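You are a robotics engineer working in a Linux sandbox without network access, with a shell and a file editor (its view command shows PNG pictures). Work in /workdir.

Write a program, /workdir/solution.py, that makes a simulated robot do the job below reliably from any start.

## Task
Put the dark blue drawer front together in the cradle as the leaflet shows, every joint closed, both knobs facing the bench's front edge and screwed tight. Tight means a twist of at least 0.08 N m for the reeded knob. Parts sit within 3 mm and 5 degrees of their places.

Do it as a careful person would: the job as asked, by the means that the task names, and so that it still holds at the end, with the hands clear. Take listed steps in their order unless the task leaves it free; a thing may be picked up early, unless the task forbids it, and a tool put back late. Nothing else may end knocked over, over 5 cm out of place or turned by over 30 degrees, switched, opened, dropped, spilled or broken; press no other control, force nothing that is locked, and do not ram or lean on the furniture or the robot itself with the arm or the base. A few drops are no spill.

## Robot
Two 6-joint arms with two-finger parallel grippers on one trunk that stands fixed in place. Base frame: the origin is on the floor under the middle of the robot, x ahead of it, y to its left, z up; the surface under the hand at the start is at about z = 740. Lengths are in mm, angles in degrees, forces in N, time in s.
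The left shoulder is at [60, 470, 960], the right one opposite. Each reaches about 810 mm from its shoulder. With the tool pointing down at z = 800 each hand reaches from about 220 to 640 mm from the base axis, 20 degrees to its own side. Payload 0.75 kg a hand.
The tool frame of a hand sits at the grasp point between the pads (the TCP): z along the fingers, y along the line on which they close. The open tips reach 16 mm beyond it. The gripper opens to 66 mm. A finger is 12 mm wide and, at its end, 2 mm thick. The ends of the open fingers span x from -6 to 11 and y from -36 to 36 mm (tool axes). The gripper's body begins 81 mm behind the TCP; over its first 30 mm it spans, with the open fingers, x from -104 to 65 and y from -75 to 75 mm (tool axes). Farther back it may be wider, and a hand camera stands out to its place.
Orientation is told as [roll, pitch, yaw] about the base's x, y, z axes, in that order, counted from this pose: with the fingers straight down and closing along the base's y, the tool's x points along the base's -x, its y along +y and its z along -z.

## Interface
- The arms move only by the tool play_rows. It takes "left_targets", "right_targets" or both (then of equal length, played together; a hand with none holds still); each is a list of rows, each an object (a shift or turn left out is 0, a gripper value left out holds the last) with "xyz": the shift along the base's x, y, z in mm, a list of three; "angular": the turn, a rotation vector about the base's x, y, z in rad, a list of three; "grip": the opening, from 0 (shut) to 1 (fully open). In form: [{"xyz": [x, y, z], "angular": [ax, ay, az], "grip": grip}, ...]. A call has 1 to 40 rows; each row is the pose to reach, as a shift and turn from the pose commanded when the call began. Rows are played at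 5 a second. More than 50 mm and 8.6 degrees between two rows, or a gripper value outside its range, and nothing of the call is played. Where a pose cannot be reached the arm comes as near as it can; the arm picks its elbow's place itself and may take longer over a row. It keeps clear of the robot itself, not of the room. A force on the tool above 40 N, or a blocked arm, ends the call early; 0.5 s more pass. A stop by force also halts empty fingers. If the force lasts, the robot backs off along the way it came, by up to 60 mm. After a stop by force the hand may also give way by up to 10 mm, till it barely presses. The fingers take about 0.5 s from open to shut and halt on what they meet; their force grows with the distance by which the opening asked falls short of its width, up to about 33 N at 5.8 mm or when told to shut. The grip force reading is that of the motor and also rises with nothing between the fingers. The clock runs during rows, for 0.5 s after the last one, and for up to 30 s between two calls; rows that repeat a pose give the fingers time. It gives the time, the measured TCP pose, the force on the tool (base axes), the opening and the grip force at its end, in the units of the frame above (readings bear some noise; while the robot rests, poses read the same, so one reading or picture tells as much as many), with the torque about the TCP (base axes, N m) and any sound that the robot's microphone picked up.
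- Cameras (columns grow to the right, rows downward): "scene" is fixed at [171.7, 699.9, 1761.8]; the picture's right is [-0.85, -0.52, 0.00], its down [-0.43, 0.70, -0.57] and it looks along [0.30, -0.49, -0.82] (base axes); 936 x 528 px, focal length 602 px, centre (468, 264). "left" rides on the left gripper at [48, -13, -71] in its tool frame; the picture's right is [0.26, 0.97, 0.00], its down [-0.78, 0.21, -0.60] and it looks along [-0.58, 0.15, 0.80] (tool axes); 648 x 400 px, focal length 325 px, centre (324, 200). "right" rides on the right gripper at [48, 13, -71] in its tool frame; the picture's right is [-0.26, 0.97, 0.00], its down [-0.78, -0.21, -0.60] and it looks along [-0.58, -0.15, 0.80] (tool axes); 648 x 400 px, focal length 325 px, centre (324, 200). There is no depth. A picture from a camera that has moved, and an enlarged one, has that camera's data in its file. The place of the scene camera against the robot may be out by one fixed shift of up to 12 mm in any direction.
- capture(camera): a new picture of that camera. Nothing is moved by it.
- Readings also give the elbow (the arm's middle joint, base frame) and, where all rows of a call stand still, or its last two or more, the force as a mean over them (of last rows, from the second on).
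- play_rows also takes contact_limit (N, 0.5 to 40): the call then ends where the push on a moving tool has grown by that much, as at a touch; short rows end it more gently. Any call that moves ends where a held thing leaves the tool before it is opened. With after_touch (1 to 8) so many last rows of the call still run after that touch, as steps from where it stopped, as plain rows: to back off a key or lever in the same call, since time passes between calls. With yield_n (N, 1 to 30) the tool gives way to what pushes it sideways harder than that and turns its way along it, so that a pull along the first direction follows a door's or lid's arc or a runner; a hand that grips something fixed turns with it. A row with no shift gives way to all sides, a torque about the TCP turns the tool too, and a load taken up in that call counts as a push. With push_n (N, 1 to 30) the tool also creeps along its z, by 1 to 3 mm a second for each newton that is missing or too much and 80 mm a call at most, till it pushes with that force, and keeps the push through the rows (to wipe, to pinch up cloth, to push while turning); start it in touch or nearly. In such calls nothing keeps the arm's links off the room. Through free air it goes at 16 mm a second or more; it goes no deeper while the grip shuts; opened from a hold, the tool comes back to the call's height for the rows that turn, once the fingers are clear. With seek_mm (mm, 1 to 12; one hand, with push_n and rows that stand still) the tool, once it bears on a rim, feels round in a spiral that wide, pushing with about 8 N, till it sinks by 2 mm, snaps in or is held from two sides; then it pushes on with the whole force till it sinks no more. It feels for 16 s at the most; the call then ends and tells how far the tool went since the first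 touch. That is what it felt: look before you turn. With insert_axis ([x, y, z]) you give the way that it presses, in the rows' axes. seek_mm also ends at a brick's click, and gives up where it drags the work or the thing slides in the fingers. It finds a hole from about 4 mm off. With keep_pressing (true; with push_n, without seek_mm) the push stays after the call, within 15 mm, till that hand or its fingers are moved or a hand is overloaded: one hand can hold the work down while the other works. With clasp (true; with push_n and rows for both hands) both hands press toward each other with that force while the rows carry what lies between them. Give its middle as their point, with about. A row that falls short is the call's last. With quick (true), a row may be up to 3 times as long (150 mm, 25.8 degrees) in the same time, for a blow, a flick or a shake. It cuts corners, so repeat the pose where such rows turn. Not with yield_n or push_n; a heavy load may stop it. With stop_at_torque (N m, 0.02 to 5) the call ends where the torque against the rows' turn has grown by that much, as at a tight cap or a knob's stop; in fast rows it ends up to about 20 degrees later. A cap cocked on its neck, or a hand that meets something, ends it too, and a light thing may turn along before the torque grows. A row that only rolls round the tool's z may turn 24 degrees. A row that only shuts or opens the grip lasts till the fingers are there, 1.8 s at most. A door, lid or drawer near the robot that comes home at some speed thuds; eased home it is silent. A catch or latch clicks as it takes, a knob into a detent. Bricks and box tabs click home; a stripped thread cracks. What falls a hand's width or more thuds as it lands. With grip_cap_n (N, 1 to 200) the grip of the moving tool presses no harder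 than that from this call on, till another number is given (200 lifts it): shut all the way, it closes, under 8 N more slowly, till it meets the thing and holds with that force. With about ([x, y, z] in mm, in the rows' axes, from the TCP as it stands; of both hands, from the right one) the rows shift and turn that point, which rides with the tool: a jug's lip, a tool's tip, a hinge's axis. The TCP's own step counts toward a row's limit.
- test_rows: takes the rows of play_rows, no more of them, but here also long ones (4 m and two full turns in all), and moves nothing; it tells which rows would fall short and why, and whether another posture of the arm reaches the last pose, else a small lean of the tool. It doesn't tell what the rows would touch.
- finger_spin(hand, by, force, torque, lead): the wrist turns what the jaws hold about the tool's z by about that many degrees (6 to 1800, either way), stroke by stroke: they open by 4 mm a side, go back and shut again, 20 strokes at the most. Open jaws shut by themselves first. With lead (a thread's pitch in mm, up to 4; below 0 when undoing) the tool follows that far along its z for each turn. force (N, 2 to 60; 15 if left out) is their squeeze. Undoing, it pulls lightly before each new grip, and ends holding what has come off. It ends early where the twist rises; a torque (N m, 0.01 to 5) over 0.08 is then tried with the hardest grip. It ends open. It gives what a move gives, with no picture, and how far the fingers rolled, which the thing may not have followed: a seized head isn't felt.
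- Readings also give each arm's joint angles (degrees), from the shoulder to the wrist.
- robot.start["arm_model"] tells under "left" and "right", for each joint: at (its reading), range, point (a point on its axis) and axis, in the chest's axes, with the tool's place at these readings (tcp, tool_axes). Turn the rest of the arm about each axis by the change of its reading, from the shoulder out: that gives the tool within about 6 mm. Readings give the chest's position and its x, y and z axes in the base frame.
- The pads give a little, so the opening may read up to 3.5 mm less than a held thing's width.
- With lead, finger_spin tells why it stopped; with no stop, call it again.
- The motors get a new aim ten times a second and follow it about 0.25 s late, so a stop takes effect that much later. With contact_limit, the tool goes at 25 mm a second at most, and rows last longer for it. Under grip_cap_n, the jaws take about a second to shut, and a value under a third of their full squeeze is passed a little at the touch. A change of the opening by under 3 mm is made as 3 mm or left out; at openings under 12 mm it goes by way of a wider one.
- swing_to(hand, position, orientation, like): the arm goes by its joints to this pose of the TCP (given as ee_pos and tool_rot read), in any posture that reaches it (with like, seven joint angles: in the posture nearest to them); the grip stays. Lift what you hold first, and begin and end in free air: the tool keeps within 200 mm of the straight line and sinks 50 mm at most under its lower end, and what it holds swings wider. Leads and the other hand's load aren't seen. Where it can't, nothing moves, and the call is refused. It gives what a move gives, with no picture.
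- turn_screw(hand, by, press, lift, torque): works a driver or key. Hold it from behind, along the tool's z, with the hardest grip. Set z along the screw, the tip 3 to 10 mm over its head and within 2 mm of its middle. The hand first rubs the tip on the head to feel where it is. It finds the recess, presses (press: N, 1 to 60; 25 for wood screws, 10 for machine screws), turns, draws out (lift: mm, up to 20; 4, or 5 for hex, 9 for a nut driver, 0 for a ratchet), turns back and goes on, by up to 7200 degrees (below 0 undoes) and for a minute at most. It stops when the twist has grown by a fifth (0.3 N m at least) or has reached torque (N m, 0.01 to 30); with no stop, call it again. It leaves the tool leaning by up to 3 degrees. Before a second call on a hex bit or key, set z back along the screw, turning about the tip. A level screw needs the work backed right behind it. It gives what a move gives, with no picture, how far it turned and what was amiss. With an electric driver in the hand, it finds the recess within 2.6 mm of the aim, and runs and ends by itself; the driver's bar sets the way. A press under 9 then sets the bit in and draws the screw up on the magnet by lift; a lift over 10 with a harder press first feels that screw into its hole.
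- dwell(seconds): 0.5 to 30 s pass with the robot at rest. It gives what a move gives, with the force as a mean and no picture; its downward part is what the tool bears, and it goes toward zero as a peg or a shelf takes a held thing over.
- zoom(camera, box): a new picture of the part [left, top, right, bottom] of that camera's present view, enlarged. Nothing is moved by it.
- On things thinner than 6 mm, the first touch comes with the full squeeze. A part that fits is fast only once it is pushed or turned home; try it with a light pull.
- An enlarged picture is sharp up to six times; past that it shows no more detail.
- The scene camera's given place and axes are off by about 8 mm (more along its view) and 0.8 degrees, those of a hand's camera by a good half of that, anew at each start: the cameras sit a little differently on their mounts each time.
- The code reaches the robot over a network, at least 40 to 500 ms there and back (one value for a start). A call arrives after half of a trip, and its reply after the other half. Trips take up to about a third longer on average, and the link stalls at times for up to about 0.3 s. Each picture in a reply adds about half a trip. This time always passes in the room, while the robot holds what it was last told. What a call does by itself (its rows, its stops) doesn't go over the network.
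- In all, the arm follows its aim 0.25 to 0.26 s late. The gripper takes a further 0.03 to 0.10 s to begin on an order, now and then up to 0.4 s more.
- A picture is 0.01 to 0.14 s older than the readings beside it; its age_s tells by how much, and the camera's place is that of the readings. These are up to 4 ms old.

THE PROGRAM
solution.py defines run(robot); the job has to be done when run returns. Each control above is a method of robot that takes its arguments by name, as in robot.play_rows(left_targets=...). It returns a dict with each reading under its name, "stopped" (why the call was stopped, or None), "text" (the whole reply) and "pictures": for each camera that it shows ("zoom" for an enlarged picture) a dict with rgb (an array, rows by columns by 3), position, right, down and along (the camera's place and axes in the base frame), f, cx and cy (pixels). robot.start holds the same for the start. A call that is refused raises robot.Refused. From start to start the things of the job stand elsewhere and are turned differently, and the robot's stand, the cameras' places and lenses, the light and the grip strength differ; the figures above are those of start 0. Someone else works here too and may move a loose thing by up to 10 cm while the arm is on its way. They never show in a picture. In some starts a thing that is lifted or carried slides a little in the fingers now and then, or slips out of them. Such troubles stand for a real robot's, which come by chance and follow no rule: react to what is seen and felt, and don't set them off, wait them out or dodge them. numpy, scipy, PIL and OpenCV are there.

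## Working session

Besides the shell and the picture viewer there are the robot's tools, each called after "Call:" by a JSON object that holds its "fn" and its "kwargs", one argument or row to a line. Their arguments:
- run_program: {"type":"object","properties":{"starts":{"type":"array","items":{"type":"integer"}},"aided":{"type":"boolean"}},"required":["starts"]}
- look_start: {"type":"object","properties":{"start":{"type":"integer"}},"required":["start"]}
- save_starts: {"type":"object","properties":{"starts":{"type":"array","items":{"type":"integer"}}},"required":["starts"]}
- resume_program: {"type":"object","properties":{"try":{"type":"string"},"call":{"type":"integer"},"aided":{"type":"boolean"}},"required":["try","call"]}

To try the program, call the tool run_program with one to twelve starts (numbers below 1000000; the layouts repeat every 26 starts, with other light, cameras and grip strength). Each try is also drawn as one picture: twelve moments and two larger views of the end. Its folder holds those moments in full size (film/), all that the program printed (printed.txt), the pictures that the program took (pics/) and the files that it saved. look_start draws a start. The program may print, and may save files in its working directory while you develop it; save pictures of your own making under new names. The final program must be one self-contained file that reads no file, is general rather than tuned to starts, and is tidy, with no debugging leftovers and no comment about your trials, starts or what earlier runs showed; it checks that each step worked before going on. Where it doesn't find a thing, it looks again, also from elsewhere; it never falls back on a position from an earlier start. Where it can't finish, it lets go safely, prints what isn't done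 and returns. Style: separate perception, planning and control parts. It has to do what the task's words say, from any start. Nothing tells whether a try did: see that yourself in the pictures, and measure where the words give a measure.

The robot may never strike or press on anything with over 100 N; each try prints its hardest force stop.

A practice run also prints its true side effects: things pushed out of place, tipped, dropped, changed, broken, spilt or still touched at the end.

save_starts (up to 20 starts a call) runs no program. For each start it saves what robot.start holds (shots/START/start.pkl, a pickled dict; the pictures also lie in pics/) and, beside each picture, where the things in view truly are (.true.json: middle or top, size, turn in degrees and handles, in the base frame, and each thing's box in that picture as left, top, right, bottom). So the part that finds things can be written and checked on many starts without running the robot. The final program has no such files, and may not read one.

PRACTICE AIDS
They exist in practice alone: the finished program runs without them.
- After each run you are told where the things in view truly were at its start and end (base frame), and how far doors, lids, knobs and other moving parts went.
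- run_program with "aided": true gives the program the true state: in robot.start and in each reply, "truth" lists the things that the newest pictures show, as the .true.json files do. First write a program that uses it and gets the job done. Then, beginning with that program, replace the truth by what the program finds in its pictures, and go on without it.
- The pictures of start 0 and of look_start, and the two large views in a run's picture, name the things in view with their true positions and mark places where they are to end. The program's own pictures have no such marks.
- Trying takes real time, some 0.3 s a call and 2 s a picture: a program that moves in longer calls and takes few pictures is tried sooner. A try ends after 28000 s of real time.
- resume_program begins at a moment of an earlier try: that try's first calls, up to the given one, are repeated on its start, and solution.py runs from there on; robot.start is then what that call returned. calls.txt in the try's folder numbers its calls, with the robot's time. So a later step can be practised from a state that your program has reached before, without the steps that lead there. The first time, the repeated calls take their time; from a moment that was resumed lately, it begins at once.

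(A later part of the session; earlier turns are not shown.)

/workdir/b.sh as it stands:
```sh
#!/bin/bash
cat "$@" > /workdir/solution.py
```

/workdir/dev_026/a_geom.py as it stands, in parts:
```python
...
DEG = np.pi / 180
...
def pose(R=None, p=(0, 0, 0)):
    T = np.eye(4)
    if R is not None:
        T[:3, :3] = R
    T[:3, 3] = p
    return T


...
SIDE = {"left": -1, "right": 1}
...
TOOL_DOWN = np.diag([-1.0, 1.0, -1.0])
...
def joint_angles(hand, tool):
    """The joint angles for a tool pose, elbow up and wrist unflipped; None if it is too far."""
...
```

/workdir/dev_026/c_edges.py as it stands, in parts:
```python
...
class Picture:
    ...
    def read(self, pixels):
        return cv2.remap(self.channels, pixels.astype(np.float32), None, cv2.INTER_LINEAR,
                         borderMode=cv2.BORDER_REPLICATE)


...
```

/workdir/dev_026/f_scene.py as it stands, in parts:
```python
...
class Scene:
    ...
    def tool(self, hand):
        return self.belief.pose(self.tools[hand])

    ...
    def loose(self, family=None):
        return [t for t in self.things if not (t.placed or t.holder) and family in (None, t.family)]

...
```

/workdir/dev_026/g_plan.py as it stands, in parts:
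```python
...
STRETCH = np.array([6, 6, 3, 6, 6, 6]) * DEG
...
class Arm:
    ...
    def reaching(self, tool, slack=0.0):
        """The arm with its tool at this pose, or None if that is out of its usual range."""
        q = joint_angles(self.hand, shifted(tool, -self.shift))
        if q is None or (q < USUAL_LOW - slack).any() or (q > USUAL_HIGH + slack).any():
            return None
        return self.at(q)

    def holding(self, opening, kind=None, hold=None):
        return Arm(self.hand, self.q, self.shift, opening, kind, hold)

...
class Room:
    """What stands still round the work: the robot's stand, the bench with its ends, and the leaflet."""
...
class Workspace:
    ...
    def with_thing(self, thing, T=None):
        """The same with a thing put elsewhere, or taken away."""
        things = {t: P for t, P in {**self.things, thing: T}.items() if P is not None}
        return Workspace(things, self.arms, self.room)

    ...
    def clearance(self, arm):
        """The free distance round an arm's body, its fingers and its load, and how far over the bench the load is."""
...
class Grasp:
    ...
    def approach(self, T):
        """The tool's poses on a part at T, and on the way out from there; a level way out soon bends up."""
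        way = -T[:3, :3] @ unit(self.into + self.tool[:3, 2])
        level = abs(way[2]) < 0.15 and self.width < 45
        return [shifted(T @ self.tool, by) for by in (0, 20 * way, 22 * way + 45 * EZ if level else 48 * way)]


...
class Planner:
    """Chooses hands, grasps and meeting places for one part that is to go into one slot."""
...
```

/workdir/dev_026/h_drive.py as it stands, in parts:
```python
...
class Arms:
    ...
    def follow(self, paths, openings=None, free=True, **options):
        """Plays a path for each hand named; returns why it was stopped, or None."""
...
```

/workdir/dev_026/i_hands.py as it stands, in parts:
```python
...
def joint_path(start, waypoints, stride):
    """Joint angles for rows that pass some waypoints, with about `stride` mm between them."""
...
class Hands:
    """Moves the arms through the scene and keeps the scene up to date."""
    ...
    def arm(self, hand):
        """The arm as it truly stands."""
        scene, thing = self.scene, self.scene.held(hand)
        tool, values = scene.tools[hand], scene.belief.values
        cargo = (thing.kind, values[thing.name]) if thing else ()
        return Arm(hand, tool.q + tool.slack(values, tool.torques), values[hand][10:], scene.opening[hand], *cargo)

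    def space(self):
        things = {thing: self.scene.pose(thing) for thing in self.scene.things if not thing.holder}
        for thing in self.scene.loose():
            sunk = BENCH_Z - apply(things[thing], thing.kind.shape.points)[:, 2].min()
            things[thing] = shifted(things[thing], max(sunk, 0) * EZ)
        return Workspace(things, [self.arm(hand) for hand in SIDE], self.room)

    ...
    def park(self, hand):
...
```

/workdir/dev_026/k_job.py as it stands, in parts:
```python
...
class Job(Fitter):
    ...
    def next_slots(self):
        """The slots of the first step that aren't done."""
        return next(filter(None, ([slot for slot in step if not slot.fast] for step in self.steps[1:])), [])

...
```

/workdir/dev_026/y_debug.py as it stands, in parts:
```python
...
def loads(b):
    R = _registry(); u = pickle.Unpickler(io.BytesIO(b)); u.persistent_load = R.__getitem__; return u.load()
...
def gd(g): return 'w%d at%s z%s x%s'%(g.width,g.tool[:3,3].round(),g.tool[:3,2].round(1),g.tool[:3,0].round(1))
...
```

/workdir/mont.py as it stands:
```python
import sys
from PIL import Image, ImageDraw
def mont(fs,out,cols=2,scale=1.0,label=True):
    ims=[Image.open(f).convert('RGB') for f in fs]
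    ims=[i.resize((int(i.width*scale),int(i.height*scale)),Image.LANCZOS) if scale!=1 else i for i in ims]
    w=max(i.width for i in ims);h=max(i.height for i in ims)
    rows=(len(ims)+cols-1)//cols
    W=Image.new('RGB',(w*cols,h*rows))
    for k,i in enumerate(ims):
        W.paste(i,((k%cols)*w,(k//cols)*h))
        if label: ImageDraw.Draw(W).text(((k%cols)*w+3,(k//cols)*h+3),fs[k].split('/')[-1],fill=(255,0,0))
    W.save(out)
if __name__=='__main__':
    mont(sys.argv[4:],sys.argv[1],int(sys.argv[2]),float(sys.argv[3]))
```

```bash
cd /workdir && awk '/^\[622 /,/^\[711 /' runs/026_start39/log.txt | cut -c1-170 | head -90; ls runs/026_start36 | grep -v look | tr '\n' ' '
```

```text
[622 805]     look knob 32 d0.6/0.4 0/0 56/56   ERR [-3.8  0.5 -1. ]
[622 805]   held w30 at[-30.  -0.  -3.] z[0.9 0.  0.3] x[ 0.3 -0.  -0.9] width 28.9
[622 805] INSERT left knob left cost 1.2 q [  69.   44.   89. -111.   58.   19.]
[625 814]     look knob 32 d0.3/0.2 93/97 51/52   ERR [-1.3  1.8 -0.7]
[631 835]     look knob 32 d0.4/0.6 211/226 83/90 84/89   ERR [-1.6  2.1 -0.4]
[631 835]     lift 22.8..23.3 aside 1.5 [-23.   -1.4   0.2] rot [-0.4 -0.8 -0.6] lean -0.2 F [-0.  0.  0.]
[635 837]     look knob 32 d0.2/0.1 200/205 80/90 80/91   ERR [-2.   1.1 -0.9]
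[635 837]     lift 15.3..15.4 aside 0.4 [-15.3  -0.1   0.4] rot [ 0.1 -0.   0.2] lean -0.1 F [-3.  8. -1.]
[635 837]   STEP left knob 12.0 [0. 0. 0.]
[636 839]     lift 8.0..8.1 aside 1.7 [-8.1 -0.7  1.5] rot [-0.2  0.1 -0.1] lean -0.1 F [-5.  9.  4.]
[638 839]     look knob 32 d0.1/0.1 177/185 91/94   ERR [-1.   1.7  1.3]
[638 839]     lift 10.5..11.1 aside 1.3 [-10.8  -0.6   1.1] rot [-0.2 -1.5 -0. ] lean 1.5 F [-5.  9.  4.]
[641 842]     settle [ 4.7 -0.6  0.2] [ 3.7  0.9 -0.9] [-1.7  0.1 -1.2] [-1.4 -0.4 -0.3] F [-4. 11.  4.]
[643 842]     look knob 32 d1.1/2.5 116/209 72/92 81/92   ERR [-1.6  1.2 -0.5]
[643 842]     lift 15.8..16.6 aside 0.5 [-16.2  -0.    0.5] rot [ 0. -2. -0.] lean 1.3 F [-4. 11.  4.]
[645 842]     look knob 32 d0.0/0.1 118/209 81/93 81/93   ERR [-1.4  1.2 -0.4]
[645 842]     lift 15.6..16.4 aside 0.7 [-16.    0.    0.7] rot [ 0.1 -1.8  0. ] lean 1.2 F [-4. 11.  4.]
[649 844]     look knob 32 d0.2/0.2 112/203 81/94 81/92   ERR [-1.2  1.8 -0.8]
[649 844]     lift 15.6..15.8 aside 0.8 [-15.7   0.7  -0.3] rot [0.3 0.3 0.1] lean 1.2 F [-2.  4. -6.]
[649 844]   STEP left knob 12.0 [0. 0. 0.]
[650 845]     lift 8.6..8.7 aside 2.2 [-8.6 -0.7  2.1] rot [-0.2 -0.  -0.4] lean 1.2 F [-7. 12.  4.]
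[652 845]     look knob 32 d0.1/0.2 179/193 87/94 86/94   ERR [-0.5  1.4  1.1]
[652 845]     lift 10.9..11.8 aside 1.8 [-11.3  -0.9   1.5] rot [-0.3 -1.9 -0.6] lean 3.0 F [-7. 12.  4.]
[654 845]     look knob 32 d0.1/0.1 178/188 86/93 87/93   ERR [-0.5  1.3  1.1]
[658 855]     look knob 32 d0.7/0.5 218/311 64/74 65/75   ERR [-0.4  0.6  1.4]
[662 858]     settle [ 5.4 -2.5  0.6] [ 3.7  0.  -0.4] [ 0.8  0.9 -0.5] [ 0.4  0.9 -0.6] [ 0.4  0.9 -0.5] F [-0.  9.  2.]
[664 858]     look knob 32 d2.7/4.7 181/313 33/79 48/83 31/83 36/89 23/83 28/84 21/88 19/87   ERR [-3.6  2.5  1. ]
[664 858]     lift 15.3..17.0 aside 2.7 [-16.1   2.4   0.9] rot [ 0.4 -4.4 -0.1] lean 2.8 F [-0.  9.  2.]
[668 862]     settle [-0.8  2.4 -1.3] [ 1.   1.2 -0.8] [ 0.9  1.1 -0.7] [ 0.2  1.3 -1. ] [0.  0.2 0.4] F [-2. 12.  3.]
[670 862]     look knob 32 d1.9/4.2 141/317 43/79 52/81 30/81 39/90 19/81 33/84 24/85 25/87   ERR [-3.6  2.1  0.8]
[670 862]     lift 13.4..15.0 aside 1.8 [-14.2  -0.1   1.8] rot [ 0.1 -4.1 -0. ] lean 2.8 F [-2. 12.  3.]
[674 867]     settle [ 1.1 -0.1 -0.5] [ 1.5  0.4 -1. ] [ 0.4  0.8 -1. ] [ 0.3  0.8 -0.8] [ 0.4 -0.3  0.3] F [  8. -12. -10.]
[676 867]     look knob 32 d0.8/1.9 143/320 44/81 49/78 28/85 41/87 25/84 29/89 23/85 26/84   ERR [-4.1  1.6  0.5]
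[676 867]     lift 14.3..15.1 aside 1.2 [-14.7  -0.5   0.8] rot [-0.8 -2.   0. ] lean 2.8 F [  8. -12. -10.]
[679 868]     look knob 32 d2.0/4.0 147/319 39/82 46/78 25/87 40/88 24/83 31/90 23/85 22/85   ERR [-4.3  2.4  1.3]
[679 868]     lift 15.2..16.8 aside 2.4 [-16.    0.2   2.1] rot [ 1.4 -4.1 -0.2] lean 2.8 F [ 1.  1. -9.]
[683 872]     settle [-0.6  0.2 -0.1] [0.4 0.4 1.1] [0.4 0.2 1.3] [0.3 0.1 1.3] [ 0.1 -0.   1.1] F [0. 9. 2.]
[685 872]     look knob 32 d0.7/1.3 151/322 39/81 44/77 28/83 42/88 24/84 31/82 22/84 27/80   ERR [-4.7  1.6  1.1]
[685 872]     lift 15.1..15.6 aside 1.4 [-15.3  -0.5   1.2] rot [-0.4 -1.2  0.1] lean 2.8 F [0. 9. 2.]
[685 872]   STEP left knob 12.0 [0. 0. 0.]
[686 874]     lift 11.7..11.8 aside 3.1 [-11.7  -2.8   0.8] rot [-0.8 -0.1 -0.1] lean 2.8 F [-8. 15.  3.]
[687 875]     lift 4.4..4.7 aside 2.6 [-4.6  0.9  2.3] rot [-0.4 -0.5  0.2] lean 2.8 F [-9.  4.  2.]
[689 875]     look knob 32 d0.8/1.7 291/312 63/68 65/71   ERR [-1.1  1.8 -0.1]
[689 875]     lift 5.0..5.3 aside 1.2 [-5.1  0.7  0.8] rot [ 0.3 -0.5  0.1] lean 4.3 F [-9.  4.  2.]
[689 875]   PUSH left knob 5
[689 875]     lift 5.0..5.3 aside 1.2 [-5.1  0.7  0.8] rot [ 0.3 -0.5  0.1] lean 4.3 F [-9.  4.  2.]
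[690 876]     lift 5.5..5.6 aside 1.6 [-5.5 -1.4  0.6] rot [-0.4  0.2  0. ] lean 4.3 F [-5. 12.  3.]
[692 876]     look knob 32 d0.2/0.5 273/313 62/71 66/72   ERR [-0.9  1.8 -0.7]
[692 876]     lift 5.4..5.4 aside 1.4 [-5.4 -1.3 -0.2] rot [-0.3  0.1  0.1] lean 4.9 F [-5. 12.  3.]
[692 876]     lift 5.4..5.4 aside 1.4 [-5.4 -1.3 -0.2] rot [-0.3  0.1  0.1] lean 4.9 F [-5. 12.  3.]
[693 878] SETBACK Setback("the left arm can't reach") ['fill', 'deliver', 'insert', 'fit', 'glide', 'line']
[694 879] checkpoint
[694 879] LAY knob 32 [317.2 212.5 740. ] cost 1.1
[695 884]   ! play_rows stopped in row 4 (left hand): the held thing left the tool; the commanded pose is now the measured one | stopped in row 4 (left hand): the held th
[695 884] SETBACK Lost("the knob isn't where it should be") ['deliver', 'move_aside', 'lay_down', 'travel', 'follow']
[696 885] checkpoint
[710 906] survey tied 7 of 8 st15[ 476 -259  849] mu22[ 477 -101  846] ra36[ 471 -103  774] ra38[ 484 -101  920] pa41[476 -22 846] cr45[ 470 -103  740] pa51[ 477 -181  84
[711 918] checkpoint
calls.txt film film.png log.txt pics printed.txt solution.py state0016_t30.50.pkl state0035_t59.40.pkl state0070_t104.80.pkl state0144_t177.50.pkl state0216_t265.40.pkl state0228_t284.90.pkl state0243_t308.70.pkl state0246_t316.10.pkl state0261_t339.30.pkl state0271_t359.00.pkl state0286_t382.80.pkl state0301_t409.60.pkl survey0011.pkl survey0242.pkl survey0260.pkl survey0285.pkl survey0300.pkl 
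```

View /workdir/runs/026_start36/film.png

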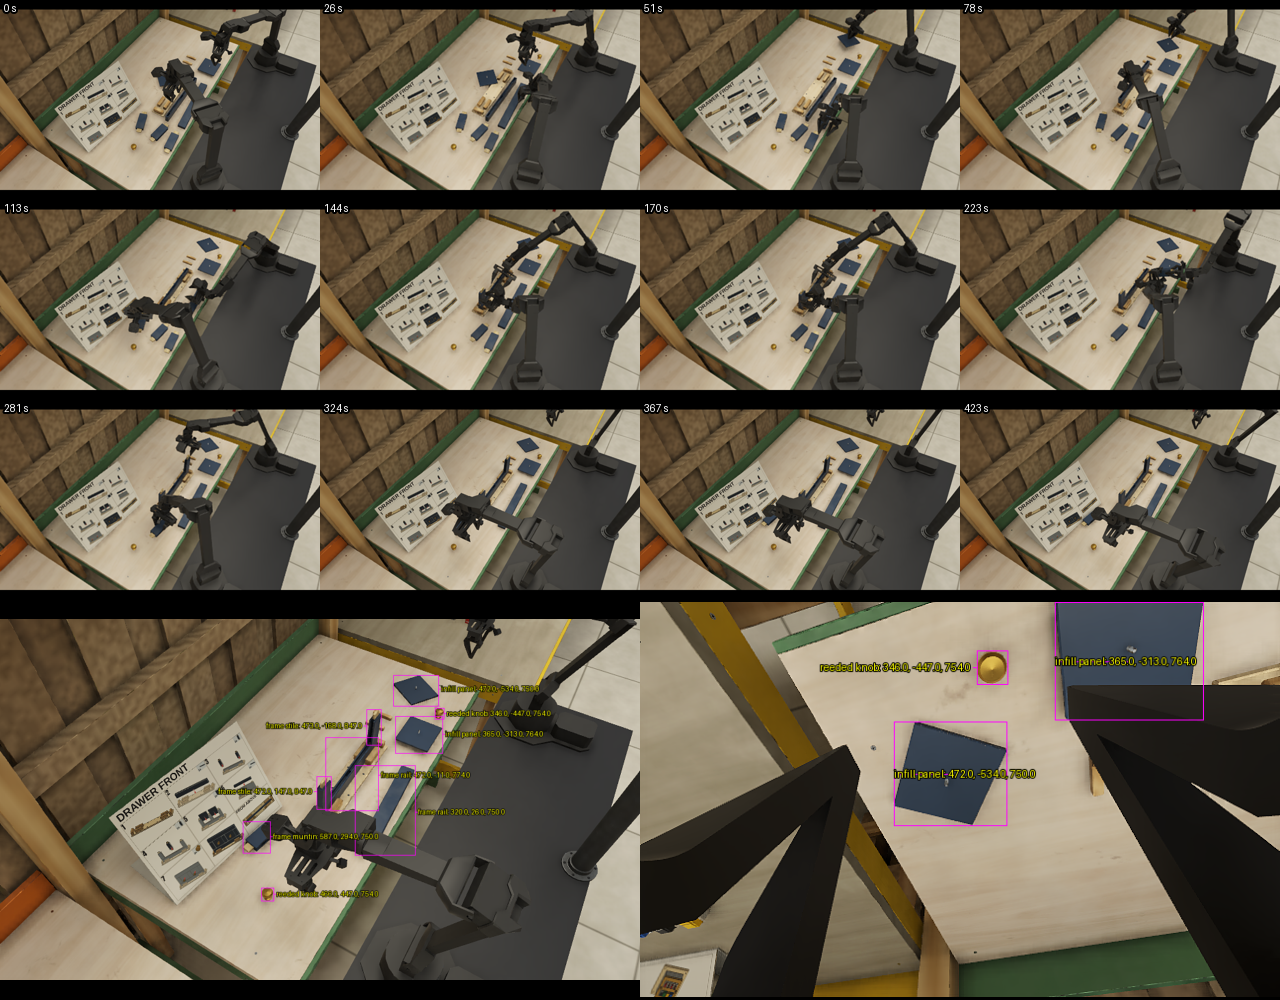

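```bash
cd /workdir && cat > exp/u1.py <<'E'
exec(open('/workdir/exp/off.py').read())
J=loads(open(sys.argv[1],'rb').read()); S=J.scene; sp=J.space()
th=[t for t in S.loose() if t.family=='upright'][0]; print(S.pose(th), J.leaflet)
P=Planner(sp,th,J.next_slots()[0])
for h in ['left']:
  for g in P.grasps:
    tools=g.approach(P.start); arm=P.arms[h].holding(g.opening)
    a=[arm.reaching(t,STRETCH) for t in tools]
    if all(a): print(gd(g),[P.space.with_thing(th,P.start).clearance(x)[:2] for x in a], (a[0].q/DEG).round())
    elif g.width>40 and g.tool[2,3]**2<100: 
        q=joint_angles(h,tools[0]); print(gd(g),'unreach',q is not None and (q/DEG).round())
E
python3 exp/u1.py runs/026_start36/state0301*.pkl
```

```text
[[  0.03  -0.99   0.17 583.73]
 [  0.     0.17   0.99 301.06]
 [ -1.    -0.03   0.01 749.56]
 [  0.     0.     0.     1.  ]] [[  0.88   0.1    0.47 631.8 ]
 [ -0.09   0.99  -0.05 381.64]
 [ -0.47   0.     0.88 740.  ]
 [  0.     0.     0.     1.  ]]
w45 at[-8.  0. -4.] z[1. 0. 0.] x[0. 0. 1.] [array([ 0.75, -9.13]), array([10.6 ,  0.72]), array([24.4 , 14.52])] [ 19.  52.  65.  -1.  62. -80.]
w45 at[-7.  0. -8.] z[0.9 0.  0.5] x[-0.5  0.   0.9] [array([-2.27, -8.79]), array([7.55, 1.03]), array([21.3 , 14.78])] [ 28.  60.  54. -27.  76. -62.]
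w45 at[-11.   0.   1.] z[ 0.9  0.  -0.5] x[0.5 0.  0.9] [array([ -5.22, -10.17]), array([ 4.13, -0.82]), array([17.22, 12.26])] [   9.   53.   67.   30.   62. -106.]
w45 at[-8.  0. -6.] z[1.  0.  0.3] x[-0.3  0.   1. ] [array([ 0.46, -8.72]), array([10.37,  1.19]), array([24.23, 15.05])] [ 24.  55.  60. -17.  68. -68.]
w45 at[-10.   0.  -1.] z[ 1.   0.  -0.3] x[0.3 0.  1. ] [array([-1.2 , -9.04]), array([8.44, 0.6 ]), array([21.93, 14.1 ])] [ 13.  52.  67.  17.  60. -95.]
w45 at[-6.  0. -9.] z[0.8 0.  0.6] x[-0.6  0.   0.8] [array([ -7.61, -11.7 ]), array([ 2.  , -2.09]), array([14.95, 11.36])] [ 32.  67.  44. -38.  86. -58.]
w45 at[-10.   0.   4.] z[ 0.8  0.  -0.6] x[0.6 0.  0.8] [array([-11.8 , -16.53]), array([-2.89, -7.62]), array([9.6 , 4.86])] [   4.   57.   66.   43.   68. -116.]
w45 at[-8.  0.  4.] z[1. 0. 0.] x[ 0.  0. -1.] [array([ 0.39, -9.13]), array([10.25,  0.72]), array([24.05, 14.52])] [18. 52. 65. -1. 61. 99.]
w45 at[-11.   0.  -1.] z[0.9 0.  0.5] x[ 0.5  0.  -0.9] [array([-1.02, -8.79]), array([8.8 , 1.03]), array([22.55, 14.78])] [ 28.  59.  55. -27.  75. 118.]
w45 at[-7.  0.  8.] z[ 0.9  0.  -0.5] x[-0.5  0.  -0.9] [array([ -7.1 , -11.26]), array([ 2.25, -1.92]), array([15.33, 11.17])] [ 8. 53. 67. 30. 62. 73.]
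w45 at[-10.   0.   1.] z[1.  0.  0.3] x[ 0.3  0.  -1. ] [array([ 1.01, -8.72]), array([10.92,  1.19]), array([24.78, 15.05])] [ 24.  55.  61. -17.  68. 111.]
w45 at[-8.  0.  6.] z[ 1.   0.  -0.3] x[-0.3  0.  -1. ] [array([-2.44, -9.04]), array([7.2, 0.6]), array([20.7, 14.1])] [12. 52. 67. 17. 60. 84.]
w45 at[-10.   0.  -4.] z[0.8 0.  0.6] x[ 0.6  0.  -0.8] [array([ -5.66, -10.57]), array([ 3.95, -0.96]), array([17.4 , 12.49])] [ 31.  66.  46. -38.  86. 121.]
w45 at[-6.  0.  9.] z[ 0.8  0.  -0.6] x[-0.6  0.  -0.8] [array([-14.29, -18.28]), array([-5.37, -9.36]), array([7.11, 3.12])] [ 4. 57. 65. 43. 68. 63.]
w45 at[ -8.  -0. -22.] z[1. 0. 0.] x[0. 0. 1.] [array([ 1.66, -8.22]), array([11.51,  1.64]), array([25.31, 15.44])] [ 21.  53.  63.  -1.  62. -79.]
w45 at[ -7.  -0. -26.] z[0.9 0.  0.5] x[-0.5  0.   0.9] [array([-1.35, -7.88]), array([8.47, 1.95]), array([22.22, 15.69])] [ 30.  62.  50. -27.  78. -61.]
w45 at[-11.  -0. -17.] z[ 0.9  0.  -0.5] x[0.5 0.  0.9] [array([-4.3 , -9.26]), array([5.04, 0.09]), array([18.13, 13.18])] [  10.   53.   67.   31.   61. -105.]
w45 at[ -8.  -0. -24.] z[1.  0.  0.3] x[-0.3  0.   1. ] [array([ 1.38, -7.81]), array([11.28,  2.1 ]), array([25.15, 15.97])] [ 26.  57.  58. -16.  70. -67.]
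w45 at[-10.  -0. -19.] z[ 1.   0.  -0.3] x[0.3 0.  1. ] [array([-0.29, -8.13]), array([9.35, 1.51]), array([22.84, 15.01])] [ 15.  52.  67.  17.  60. -93.]
w45 at[-10.  -0. -14.] z[ 0.8  0.  -0.6] x[0.6 0.  0.8] [array([-10.89, -15.62]), array([-1.97, -6.71]), array([10.51,  5.78])] [   6.   56.   66.   44.   67. -115.]
w45 at[ -8.  -0. -14.] z[1. 0. 0.] x[ 0.  0. -1.] [array([ 1.3 , -8.22]), array([11.16,  1.64]), array([24.96, 15.44])] [ 20.  53.  64.  -1.  62. 101.]
w45 at[-11.  -0. -19.] z[0.9 0.  0.5] x[ 0.5  0.  -0.9] [array([-0.1 , -7.88]), array([9.72, 1.95]), array([23.47, 15.69])] [ 29.  61.  52. -27.  78. 118.]
w45 at[ -7.  -0. -10.] z[ 0.9  0.  -0.5] x[-0.5  0.  -0.9] [array([ -6.19, -10.35]), array([ 3.16, -1.  ]), array([16.25, 12.08])] [10. 53. 67. 31. 61. 75.]
w45 at[-10.  -0. -17.] z[1.  0.  0.3] x[ 0.3  0.  -1. ] [array([ 1.93, -7.81]), array([11.83,  2.1 ]), array([25.7 , 15.97])] [ 25.  56.  58. -16.  69. 112.]
w45 at[ -8.  -0. -12.] z[ 1.   0.  -0.3] x[-0.3  0.  -1. ] [array([-1.53, -8.13]), array([8.11, 1.51]), array([21.61, 15.01])] [14. 52. 67. 17. 60. 86.]
w45 at[-6. -0. -9.] z[ 0.8  0.  -0.6] x[-0.6  0.  -0.8] [array([-13.38, -17.36]), array([-4.46, -8.45]), array([8.02, 4.03])] [ 6. 57. 66. 44. 67. 64.]
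w45 at[-8.  0. 14.] z[1. 0. 0.] x[0. 0. 1.] [array([ -0.17, -10.04]), array([ 9.69, -0.19]), array([23.49, 13.61])] [ 17.  52.  66.  -1.  61. -82.]
w45 at[-7.  0. 10.] z[0.9 0.  0.5] x[-0.5  0.   0.9] [array([-3.18, -9.7 ]), array([6.64, 0.12]), array([20.39, 13.87])] [ 27.  59.  56. -28.  74. -63.]
w45 at[-11.   0.  19.] z[ 0.9  0.  -0.5] x[0.5 0.  0.9] [array([ -6.13, -11.08]), array([ 3.22, -1.74]), array([16.3 , 11.35])] [   7.   53.   67.   30.   63. -108.]
w45 at[-8.  0. 12.] z[1.  0.  0.3] x[-0.3  0.   1. ] [array([-0.45, -9.63]), array([9.46, 0.27]), array([23.32, 14.14])] [ 22.  54.  62. -17.  67. -70.]
w45 at[-10.   0.  17.] z[ 1.   0.  -0.3] x[0.3 0.  1. ] [array([-2.12, -9.95]), array([ 7.52, -0.31]), array([21.02, 13.18])] [ 11.  51.  68.  17.  60. -97.]
w45 at[-6.  0.  9.] z[0.8 0.  0.6] x[-0.6  0.   0.8] [array([ -8.52, -12.61]), array([ 1.09, -3.01]), array([14.54, 10.45])] [ 30.  65.  48. -38.  83. -58.]
w45 at[-10.   0.  22.] z[ 0.8  0.  -0.6] x[0.6 0.  0.8] [array([-12.71, -17.45]), array([-3.8 , -8.53]), array([8.68, 3.95])] [   2.   57.   65.   43.   69. -117.]
w45 at[-8.  0. 22.] z[1. 0. 0.] x[ 0.  0. -1.] [array([ -0.52, -10.04]), array([ 9.33, -0.19]), array([23.13, 13.61])] [16. 51. 66. -1. 61. 97.]
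w45 at[-11.   0.  17.] z[0.9 0.  0.5] x[ 0.5  0.  -0.9] [array([-1.93, -9.7 ]), array([7.89, 0.12]), array([21.64, 13.87])] [ 26.  58.  57. -28.  74. 117.]
w45 at[-7.  0. 26.] z[ 0.9  0.  -0.5] x[-0.5  0.  -0.9] [array([ -8.01, -12.17]), array([ 1.34, -2.83]), array([14.42, 10.26])] [ 6. 54. 67. 30. 63. 71.]
w45 at[-10.   0.  19.] z[1.  0.  0.3] x[ 0.3  0.  -1. ] [array([ 0.1 , -9.63]), array([10.01,  0.27]), array([23.87, 14.14])] [ 22.  54.  62. -17.  66. 110.]
w45 at[-8.  0. 24.] z[ 1.   0.  -0.3] x[-0.3  0.  -1. ] [array([-3.35, -9.95]), array([ 6.29, -0.31]), array([19.78, 13.18])] [10. 52. 68. 17. 60. 82.]
w45 at[-10.   0.  14.] z[0.8 0.  0.6] x[ 0.6  0.  -0.8] [array([ -6.57, -11.49]), array([ 3.04, -1.88]), array([16.49, 11.58])] [ 30.  64.  50. -38.  83. 121.]
w45 at[-6.  0. 27.] z[ 0.8  0.  -0.6] x[-0.6  0.  -0.8] [array([-15.2 , -19.19]), array([ -6.29, -10.27]), array([6.19, 2.21])] [ 2. 58. 64. 43. 70. 62.]
w20 at[ -0.   1. -34.] z[ 0.  -0.9  0.3] x[0.  0.3 0.9] [array([-69.74, -39.84]), array([-70.17, -40.27]), array([-34.17,   4.68])] [  37.   66.   95. -131.   79.   76.]
w20 at[ -0.   3. -27.] z[ 0.  -0.9  0.3] x[ 0.  -0.3 -0.9] [array([-69.74, -39.84]), array([-70.18, -40.28]), array([-25.22,   4.68])] [  36.   65.   97. -132.   79. -103.]
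w45 at[8. 0. 4.] z[-1.  0.  0.] x[ 0.  0. -1.] unreach False
w45 at[7. 0. 8.] z[-0.9  0.  -0.5] x[ 0.5  0.  -0.9] unreach False
w45 at[11.  0. -1.] z[-0.9  0.   0.5] x[-0.5  0.  -0.9] unreach False
w45 at[8. 0. 6.] z[-1.   0.  -0.3] x[ 0.3  0.  -1. ] unreach False
w45 at[10.  0.  1.] z[-1.   0.   0.3] x[-0.3  0.  -1. ] unreach False
w45 at[6. 0. 9.] z[-0.8  0.  -0.6] x[ 0.6  0.  -0.8] unreach False
w45 at[10.  0. -4.] z[-0.8  0.   0.6] x[-0.6  0.  -0.8] unreach False
w45 at[ 8.  0. -4.] z[-1.  0.  0.] x[0. 0. 1.] unreach False
w45 at[11.  0.  1.] z[-0.9  0.  -0.5] x[-0.5  0.   0.9] unreach False
w45 at[ 7.  0. -8.] z[-0.9  0.   0.5] x[0.5 0.  0.9] unreach False
w45 at[10.  0. -1.] z[-1.   0.  -0.3] x[-0.3  0.   1. ] unreach False
w45 at[ 8.  0. -6.] z[-1.   0.   0.3] x[0.3 0.  1. ] unreach False
w45 at[10.  0.  4.] z[-0.8  0.  -0.6] x[-0.6  0.   0.8] unreach False
w45 at[ 6.  0. -9.] z[-0.8  0.   0.6] x[0.6 0.  0.8] unreach False
w45 at[ 6. -0. -9.] z[-0.8  0.  -0.6] x[ 0.6  0.  -0.8] unreach False
w45 at[6. 0. 9.] z[-0.8  0.   0.6] x[0.6 0.  0.8] unreach False
w20 at[ 0.  6. 31.] z[ 0.  -0.6 -0.8] x[ 0.  -0.8  0.6] [array([-67.83, -39.17]), array([-67.85, -39.19]), array([-22.85,   5.81])] [ -5.  66.  90. 114.  81. 110.]
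w20 at[ 0.  4. 28.] z[ 0.  -0.8 -0.6] x[ 0.  -0.6  0.8] [array([-68.35, -39.38]), array([-68.44, -39.48]), array([-23.45,   5.51])] [  0.  64. 100. 135.  80. 100.]
w20 at[ 0.  3. 27.] z[ 0.  -0.9 -0.3] x[ 0.  -0.3  0.9] [array([-68.79, -39.51]), array([-68.95, -39.67]), array([-23.97,   5.31])] [  7.  63. 107. 157.  82.  93.]
w20 at[ 0.  0. 36.] z[ 0.  -0.6 -0.8] x[ 0.   0.8 -0.6] [array([-67.65, -39.04]), array([-67.67, -39.07]), array([-22.67,   5.93])] [ -5.  67.  88. 113.  80. -69.]
w20 at[ 0. -0. 34.] z[ 0.  -0.8 -0.6] x[ 0.   0.6 -0.8] [array([-68.2 , -39.28]), array([-68.29, -39.37]), array([-23.3 ,   5.62])] [ -1.  64.  99. 134.  79. -79.]
w20 at[ 0.  1. 34.] z[ 0.  -0.9 -0.3] x[ 0.   0.3 -0.9] [array([-68.67, -39.43]), array([-68.83, -39.59]), array([-23.85,   5.39])] [  6.  63. 106. 156.  81. -87.]
```

```bash
cd /workdir && sed -n 612,680p runs/026_start32/log.txt | grep "knob lift" | sed -E "s/true .*F other/F/" | cut -c1-100 | head -12; cat > exp/probe_stop.py <<'E'


def run(robot):
    np.set_printoptions(precision=1, suppress=True, linewidth=200)
    H = Hands(robot); H.room = Room(H.room.middle, pose(None, (3000, 0, 0)))
    for h in SIDE: H.park(h)
    def show(tag, r=None):
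        r = r or robot.dwell(seconds=1)
        print(tag, *[(r[h + "_ee_pos"], r[h + "_ft_force"], r[h + "_grip_width"]) for h in SIDE], (r["stopped"] or "")[:200])
    def go(h, p): H.follow({h: joint_path(H.arms.q[h], [joint_angles(h, pose(TOOL_DOWN, p))], 50)}, 0)
    go("left", (420, 560, 900)); go("right", (300, -520, 900))
    go("left", (420, 560, 790)); show("before")
    show("stop", robot.play_rows(left_targets=[{"xyz": [0, 0, -6 * k]} for k in range(1, 30)])); show("after")
    show("up", robot.play_rows(left_targets=[{"xyz": [0, 0, 30]}])); show("after")
    show("right presses", robot.play_rows(right_targets=[{"xyz": [0, 0, -8 * k]} for k in range(1, 21)])); show("after")
    show("stop", robot.play_rows(left_targets=[{"xyz": [0, 0, -6 * k]} for k in range(1, 30)])); show("after")
    show("right up", robot.play_rows(right_targets=[{"xyz": [0, 0, 40]}, {"xyz": [0, 0, 80]}, {"xyz": [0, 0, 120]}, {"xyz": [0, 0, 160]}])); show("after")
E
./b.sh dev/[a-i]_*.py exp/probe_stop.py
```

```text
[898 1202]   knob lift 3.1 at [ 1.1 -1.3 -0.8] F [-2.1, 0.4, 0.1]
[904 1210]   knob lift 3.2 at [ 1.  -1.3 -1.1] F [-1.2, 0.3, 1.1]
[910 1220]   knob lift 3.2 at [ 1.3 -1.3 -0.9] F [-0.5, 1.6, 0.7]
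[916 1228]   knob lift 3.0 at [ 1.3 -0.8 -1.5] F [-1.4, 0.4, 0.2]
[920 1236]   knob lift 2.9 at [ 1.5 -0.7 -1.5] F [-1.1, 0.1, -0.1]
[923 1242]   knob lift 3.1 at [ 1.  -0.4 -1.4] F [-1.0, 0.1, 0.3]
[931 1262]   knob lift 3.1 at [ 0.9 -0.5 -1.4] F [-0.9, 1.9, 0.3]
[936 1270]   knob lift 3.2 at [ 0.8 -0.5 -1.5] F [-0.7, 2.1, 0.2]
[941 1278]   knob lift 3.4 at [ 0.8 -0.8 -1.4] F [-1.3, 1.2, 0.2]
[947 1287]   knob lift 4.0 at [ 0.1 -1.3 -1.1] F [-2.5, -0.7, -0.5]
[954 1297]   knob lift 3.3 at [ 1.1 -0.9 -1.2] F [-2.7, 0.5, -0.3]
[960 1305]   knob lift 3.7 at [ 0.9 -1.1 -1. ] F [-3.2, -0.4, 0.2]
```

Call:
{"fn": "run_program", "kwargs": {
  "starts": [0],
  "aided": true
}}

```text
start 0: the program ran to its end; ended at 38 s after 16 calls; force stops 3, the hardest at 57 N; side effects: none; picture: runs/027_start0/film.png
truly, at the start (base frame, mm): frame rail middle [394.0, 100.0, 762.0], turned -88.0 degrees; frame rail middle [310.0, 102.0, 750.0], turned -88.0 degrees; frame stile middle [320.0, 384.0, 750.0], turned 2.0 degrees; frame muntin middle [412.0, 423.0, 750.0], turned 5.0 degrees; frame stile middle [496.0, 386.0, 750.0], turned 1.0 degrees; infill panel middle [569.0, -10.0, 756.0], turned 87.0 degrees; infill panel middle [391.0, -352.0, 750.0], turned 55.0 degrees; reeded knob middle [556.0, 391.0, 754.0], turned 169.0 degrees; reeded knob middle [459.0, -138.0, 754.0], turned -161.0 degrees
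truly, at the end (base frame, mm): frame rail middle [394.0, 100.0, 762.0], turned -88.0 degrees; frame rail middle [310.0, 102.0, 750.0], turned -88.0 degrees; frame stile middle [320.0, 384.0, 750.0], turned 2.0 degrees; frame muntin middle [412.0, 423.0, 750.0], turned 5.0 degrees; frame stile middle [496.0, 386.0, 750.0], turned 1.0 degrees; infill panel middle [569.0, -10.0, 756.0], turned 87.0 degrees; infill panel middle [391.0, -352.0, 750.0], turned 55.0 degrees; reeded knob middle [556.0, 391.0, 754.0], turned 169.0 degrees; reeded knob middle [459.0, -138.0, 754.0], turned -161.0 degrees; leaflet middle [766.0, 443.0, 873.0], turned -106.0 degrees
before ([417.5, 559.4, 790.3], [0.9, 0.4, 4.0], 0.0) ([297.7, -520.3, 896.8], [0.6, 0.4, 4.9], 0.0) 
stop ([419.0, 562.0, 755.9], [2.8, 1.7, 3.7], 0.0) ([297.7, -520.7, 896.4], [-1.3, 0.0, 0.4], 0.0) stopped in row 10 (left hand): the force on the tool passed its limit at 54 N (the readings are from after the stop); the commanded pose is now the measured one
after ([419.0, 562.0, 755.9], [1.5, 1.9, 3.2], 0.0) ([297.8, -520.7, 896.5], [-2.1, 0.3, 0.3], 0.0) 
up ([414.5, 559.5, 775.1], [1.7, 1.7, -6.9], 0.0) ([297.8, -520.7, 896.5], [-2.4, 1.1, -0.4], 0.0) 
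after ([414.7, 559.5, 776.3], [3.5, 0.6, -6.7], 0.0) ([297.9, -520.7, 896.6], [-1.3, -0.7, 0.4], 0.0) 
right presses ([415.3, 559.1, 777.2], [2.8, 0.3, 0.6], 0.0) ([301.9, -522.8, 756.6], [1.2, -1.0, 0.2], 0.0) stopped in row 20 (right hand): the force on the tool passed its limit at 50 N (the readings are from after the stop); the commanded pose is now the measured one
after ([415.2, 559.1, 777.2], [3.0, -1.0, -0.4], 0.0) ([302.0, -522.4, 756.6], [-2.2, 0.1, 0.6], 0.0) 
stop ([417.2, 560.2, 755.6], [-1.0, -1.5, 5.2], 0.4) ([301.9, -522.3, 756.6], [2.4, 0.3, -0.4], 0.0) stopped in row 9 (left hand): the force on the tool passed its limit at 57 N (the readings are from after the stop); the commanded pose is now the measured one
after ([417.1, 559.9, 755.8], [1.0, 0.5, -3.1], 0.0) ([301.7, -522.2, 756.6], [1.7, -0.5, -1.0], 0.0) 
right up ([417.1, 559.9, 755.9], [0.8, -0.6, -3.1], 0.0) ([299.2, -522.4, 909.9], [-0.9, -1.0, -7.9], 0.0) 
after ([417.1, 559.9, 756.0], [-0.2, -0.5, -2.7], 0.0) ([300.0, -521.9, 911.5], [1.3, -1.2, -7.0], 0.0)
```

```bash
cd /workdir && awk '/^\[24 /,/^\[53 /' runs/026_start39/log.txt | cut -c1-150 | tail -14; echo; awk '/^\[156 /,/^\[262 /' runs/026_start39/log.txt | cut -c1-150 | grep -v settle | head -90
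```

```text
[39 54]   STEP bottom rail 22 [0. 0. 0.]
[40 55]     lift 18.9..19.5 aside 1.0 [-0.6 -0.8 19.2] rot [-0.1 -0.1 -0. ] lean -0.0 F [-8. -6.  2.]
[42 55]     look rail 36 d0.3/0.1 181/209 83/122 83/83   ERR [2.3 1.3 0.4]
[42 55]     lift 18.2..19.6 aside 1.0 [-0.7 -0.4 18.9] rot [-0.2 -0.  -0.1] lean -0.0 F [-8. -6.  2.]
[42 55]   PUSH bottom rail 5
[42 55]     lift 18.2..19.6 aside 1.0 [-0.7 -0.4 18.9] rot [-0.2 -0.  -0.1] lean -0.0 F [-8. -6.  2.]
[43 57]     lift 4.5..5.5 aside 0.7 [ 0.2 -0.5  5. ] rot [-0.1 -0.3 -0. ] lean -0.0 F [1. 3. 2.]
[44 58]     lift 0.0..1.6 aside 1.6 [-0.9 -1.2  0.8] rot [-0.2  0.1  0. ] lean -0.0 F [7. 8. 5.]
[46 58]     look rail 36 d0.2/0.3 164/169 68/95 63/64   ERR [2.2 1.6 0.3]
[46 58]     lift -1.0..2.4 aside 1.7 [-0.6 -1.2  0.7] rot [-0.5 -0.   0.1] lean -0.0 F [7. 8. 5.]
[52 63]     look rail 36 d0.7/1.4 213/232 84/88   ERR [1.8 2.2 0.9]
[52 63]     lift -3.9..4.7 aside 0.6 [-0.1 -0.6  0.4] rot [ 1.3 -0.2 -0.2] lean -0.0 F 
[52 63] SETBACK Setback("the bottom rail isn't home") ['fill', 'deliver', 'insert', 'fit', 'check_home']
[53 64] checkpoint

[156 201]     look upright 15 d0.2/0.5 206/220 51/54   ERR [-1.6  1.4 -0.1]
[156 201]   held w20 at[  0.   4. -33.] z[-0.  0.  1.] x[-0. -1.  0.] width 19.1
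[156 201] INSERT right stile right cost 0.0 q [ 27.  23.  82.   0.  75. -63.]
[159 211]     look upright 15 d2.6/0.7 137/156 15/23 23/25   ERR [-1.5  1.1  1.5]
[163 218]     look upright 15 d2.8/1.7 329/358 41/95 78/95   ERR [-1.5  2.9  0.8]
[163 218]     lift 28.1..28.7 aside 5.0 [-0.6  3.4 28.4] rot [1.  0.4 1.6] lean -0.3 F [-2. -0.  3.]
[167 220]     look upright 15 d0.4/0.1 325/352 89/97 90/97   ERR [-1.   2.6  0.8]
[167 220]     lift 22.3..22.4 aside 0.3 [ 0.1  0.2 22.4] rot [-0.1  0.2 -0.2] lean -0.5 F [-9. -6. -2.]
[167 220]   STEP right stile 20.0 [0. 0. 0.]
[168 222]     lift 21.0..21.1 aside 2.5 [ 2.   0.5 21.1] rot [-0.1 -0.4  0. ] lean -0.5 F [ 5.  2. 17.]
[169 223]     lift 20.8..21.0 aside 2.8 [ 2.3  0.2 20.9] rot [ 0.2 -0.4 -0.1] lean -0.5 F [ 2.  2. 18.]
[171 223]     look upright 15 d0.7/0.5 306/350 91/98 90/98   ERR [0.9 2.1 1.5]
[171 223]     lift 21.1..21.1 aside 2.0 [ 1.6 -0.3 21.1] rot [-0.1 -0.3 -0.2] lean -0.2 F [ 2.  2. 18.]
[177 226]     look upright 15 d0.1/0.1 315/348 88/104 87/104   ERR [-1.4  1.6  0.8]
[177 226]     lift 24.4..24.4 aside 0.5 [ 0.7  0.2 24.4] rot [ 0.   0.2 -0.1] lean -0.4 F [-11.  -6.  -2.]
[177 226]   STEP right stile 20.0 [0. 0. 0.]
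[178 228]     lift 21.0..21.1 aside 2.1 [ 1.8  0.4 21. ] rot [ 0.1 -0.2  0.2] lean -0.4 F [ 4.  2. 13.]
[179 229]     lift 20.4..20.7 aside 3.3 [ 1.3  1.8 20.5] rot [ 0.5 -0.6  0.3] lean -0.4 F [ 7.  4. 17.]
[181 229]     look upright 15 d0.5/1.5 314/348 91/108 94/108   ERR [-0.1  1.9  1.1]
[181 229]     lift 20.4..21.0 aside 1.5 [ 0.7  1.4 20.7] rot [-0.9 -0.6  0.3] lean -0.2 F [ 7.  4. 17.]
[183 229]     look upright 15 d1.0/0.8 312/346 90/100 92/101   ERR [0.7 5.  2.3]
[187 242]     look upright 15 d3.7/1.2 213/316 47/89 67/90   ERR [-0.8  0.3 -2.4]
[193 246]     look upright 15 d3.6/2.4 221/319 66/96 79/94   ERR [-1.   1.8  1.1]
[193 246]     lift 28.2..29.3 aside 4.1 [ 0.3  1.4 28.7] rot [ 1.9 -1.  -0.6] lean -0.6 F [-11.  -5.  -1.]
[197 248]     look upright 15 d0.2/0.3 215/321 84/95 85/96   ERR [-0.4  1.5  1.4]
[197 248]     lift 24.9..25.1 aside 1.0 [ 0.5  0.1 25. ] rot [ 0.3 -0.4  0. ] lean -0.5 F [-5. -4.  0.]
[197 248]   STEP right stile 20.0 [0. 0. 0.]
[198 250]     lift 21.2..21.4 aside 1.9 [ 0.8  1.1 21.3] rot [ 0.2 -0.5 -0. ] lean -0.5 F [ 2.  1. 12.]
[199 251]     lift 20.6..20.9 aside 3.3 [ 0.7  2.5 20.8] rot [ 0.3 -0.7  0.2] lean -0.5 F [ 6.  3. 18.]
[201 251]     look upright 15 d0.4/1.1 232/324 89/97 87/97   ERR [-0.3  1.5  2.6]
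[201 251]     lift 21.1..21.5 aside 2.2 [ 1.7  2.1 21.3] rot [-0.8 -0.1  0.3] lean -1.2 F [ 6.  3. 18.]
[205 253]     look upright 15 d0.4/0.8 229/324 84/93 87/94   ERR [-1.1  1.7  1.7]
[205 253]     lift 24.2..24.6 aside 1.8 [ 2.4 -0.7 24.3] rot [-0.8  0.   0. ] lean -1.4 F [ 2.  2. -0.]
[208 254]     look upright 15 d0.4/0.1 229/324 83/99 82/99   ERR [-0.2  2.   1.3]
[208 254]     lift 23.9..24.0 aside 0.6 [ 1.5  0.6 23.9] rot [-0.1  0.1 -0. ] lean -1.6 F [12.  7. -1.]
[208 254]   STEP right stile 20.0 [1.6 0.  0. ]
[209 256]     lift 21.0..21.2 aside 5.1 [ 4.   1.5 21.1] rot [ 0.2 -0.6  0.4] lean -1.6 F [ 5.  3. 16.]
[210 257]     lift 20.6..21.0 aside 4.9 [ 3.2  1.9 20.8] rot [ 0.5 -0.8  0.3] lean -1.6 F [-1.  0. 15.]
[212 257]     look upright 15 d0.6/0.5 209/314 78/102 82/99   ERR [0.7 2.2 2.9]
[212 257]     lift 21.3..21.6 aside 4.8 [ 4.6  1.8 21.5] rot [0.3 0.4 0.2] lean -2.3 F [-1.  0. 15.]
[217 260]     look upright 15 d0.5/1.2 223/318 81/113 76/102   ERR [0.3 1.1 1.6]
[217 260]     lift 23.1..23.7 aside 1.8 [-1.  -0.2 23.4] rot [-1.1 -0.2 -0.2] lean -2.2 F [-9. -5. -1.]
[220 261]     look upright 15 d0.2/0.1 216/318 81/113 82/113   ERR [0.3 0.3 1.6]
[220 261]     lift 23.3..23.4 aside 0.8 [-1.2 -0.  23.4] rot [-0.3 -0.2  0.2] lean -2.1 F [10.  6. -2.]
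[220 261]   STEP right stile 20.0 [-1.6 -0.   0. ]
[221 263]     lift 16.5..16.6 aside 1.6 [-1.3  0.8 16.5] rot [ 0.2 -0.  -0.1] lean -2.1 F [1. 2. 3.]
[223 263]     look upright 15 d0.4/0.1 235/322 79/100 81/96   ERR [-0.7  1.   2. ]
[223 263]     lift 16.7..16.8 aside 2.6 [-1.8  1.6 16.8] rot [ 0.3 -0.2  0. ] lean -1.9 F [1. 2. 3.]
[229 266]     look upright 15 d0.2/0.5 226/324 73/93 75/100   ERR [0.9 0.7 2.1]
[229 266]     lift 14.7..15.0 aside 0.9 [-0.7  0.3 14.9] rot [ 0.5 -0.6  0.3] lean -1.6 F [12.  8. -2.]
[229 266]   STEP right stile 10.0 [0. 0. 0.]
[230 268]     lift 6.3..6.4 aside 0.4 [-0.2  0.2  6.4] rot [ 0.1 -0.4 -0.4] lean -1.6 F [-9. -3.  3.]
[232 268]     look upright 15 d0.4/0.1 217/320 76/83 76/83   ERR [0.9 0.3 1.6]
[232 268]     lift 6.2..6.3 aside 0.8 [ 1.8 -0.1  6.2] rot [ 0.1  0.9 -0.2] lean -2.9 F [-9. -3.  3.]
[232 268]   PUSH right stile 5
[232 268]     lift 6.2..6.3 aside 0.8 [ 1.8 -0.1  6.2] rot [ 0.1  0.9 -0.2] lean -2.9 F [-9. -3.  3.]
[233 269]     lift 1.2..1.2 aside 0.3 [-0.  -0.3  1.2] rot [ 0.  -0.  -0.1] lean -2.9 F [ 7.  6. 14.]
[235 269]     look upright 15 d0.4/0.5 213/319 71/79 69/78   ERR [1.  0.8 1.8]
[235 269]     lift 1.1..1.7 aside 1.3 [3.9 0.4 1.4] rot [ 0.5  2.6 -0.2] lean -5.3 F [ 7.  6. 14.]
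[240 274]     look upright 15 d0.5/0.5 311/440 8/54 23/42 16/64 6/54 39/42 24/62 11/43 39/41 LOST  ERR [-3.1  0.4 -0.8]
[240 274] SETBACK Lost("the upright isn't where it should be") ['fill', 'deliver', 'insert', 'fit', 'find', 'expect']
[241 275] checkpoint
[241 275] RESEAT right stile
[246 290]     look upright 15 d3.2/3.3 243/292 43/44   ERR [ 0.   0.8 -0.2]
[249 292]     look upright 15 d0.4/0.1 237/281 58/62   ERR [ 0.   0.5 -0.4]
[253 295]     look upright 15 d0.7/0.3 296/332 81/93 79/91   ERR [-0.3  0.1  0.7]
[253 295]     lift 0.2..0.4 aside 0.8 [1.6 0.6 0.3] rot [0.  1.4 0.6] lean -1.3 F [-4. -2.  4.]
[253 295]   PUSH right stile 5
[253 295]     lift 0.2..0.4 aside 0.8 [1.6 0.6 0.3] rot [0.  1.4 0.6] lean -1.3 F [-4. -2.  4.]
[254 296]     lift 0.1..0.4 aside 1.5 [-0.4  0.6  0.2] rot [ 0.4  0.5 -0.2] lean -1.3 F [ 6.  1. 11.]
[256 296]     look upright 15 d0.2/0.1 305/348 77/84 74/84   ERR [0.2 0.2 1. ]
[256 296]     lift 0.4..0.8 aside 1.2 [1.8 0.7 0.6] rot [ 0.3  1.7 -0.2] lean -2.6 F [ 6.  1. 11.]
[261 300]     look upright 15 d3.2/3.2 241/283 48/52 49/52   ERR [-0.1 -0.4 -0.8]
[261 300]     lift -0.4..0.0 aside 0.8 [ 3.1  0.2 -0.3] rot [0.  3.1 0.5] lean -3.2 F 
[262 302] checkpoint
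```

```bash
cd /workdir && python3 mont.py /tmp/a.png 1 1.0 runs/026_start39/look0181.jpg runs/026_start39/look0197.jpg runs/026_start39/look0235.jpg
```

```text
(no output)
```

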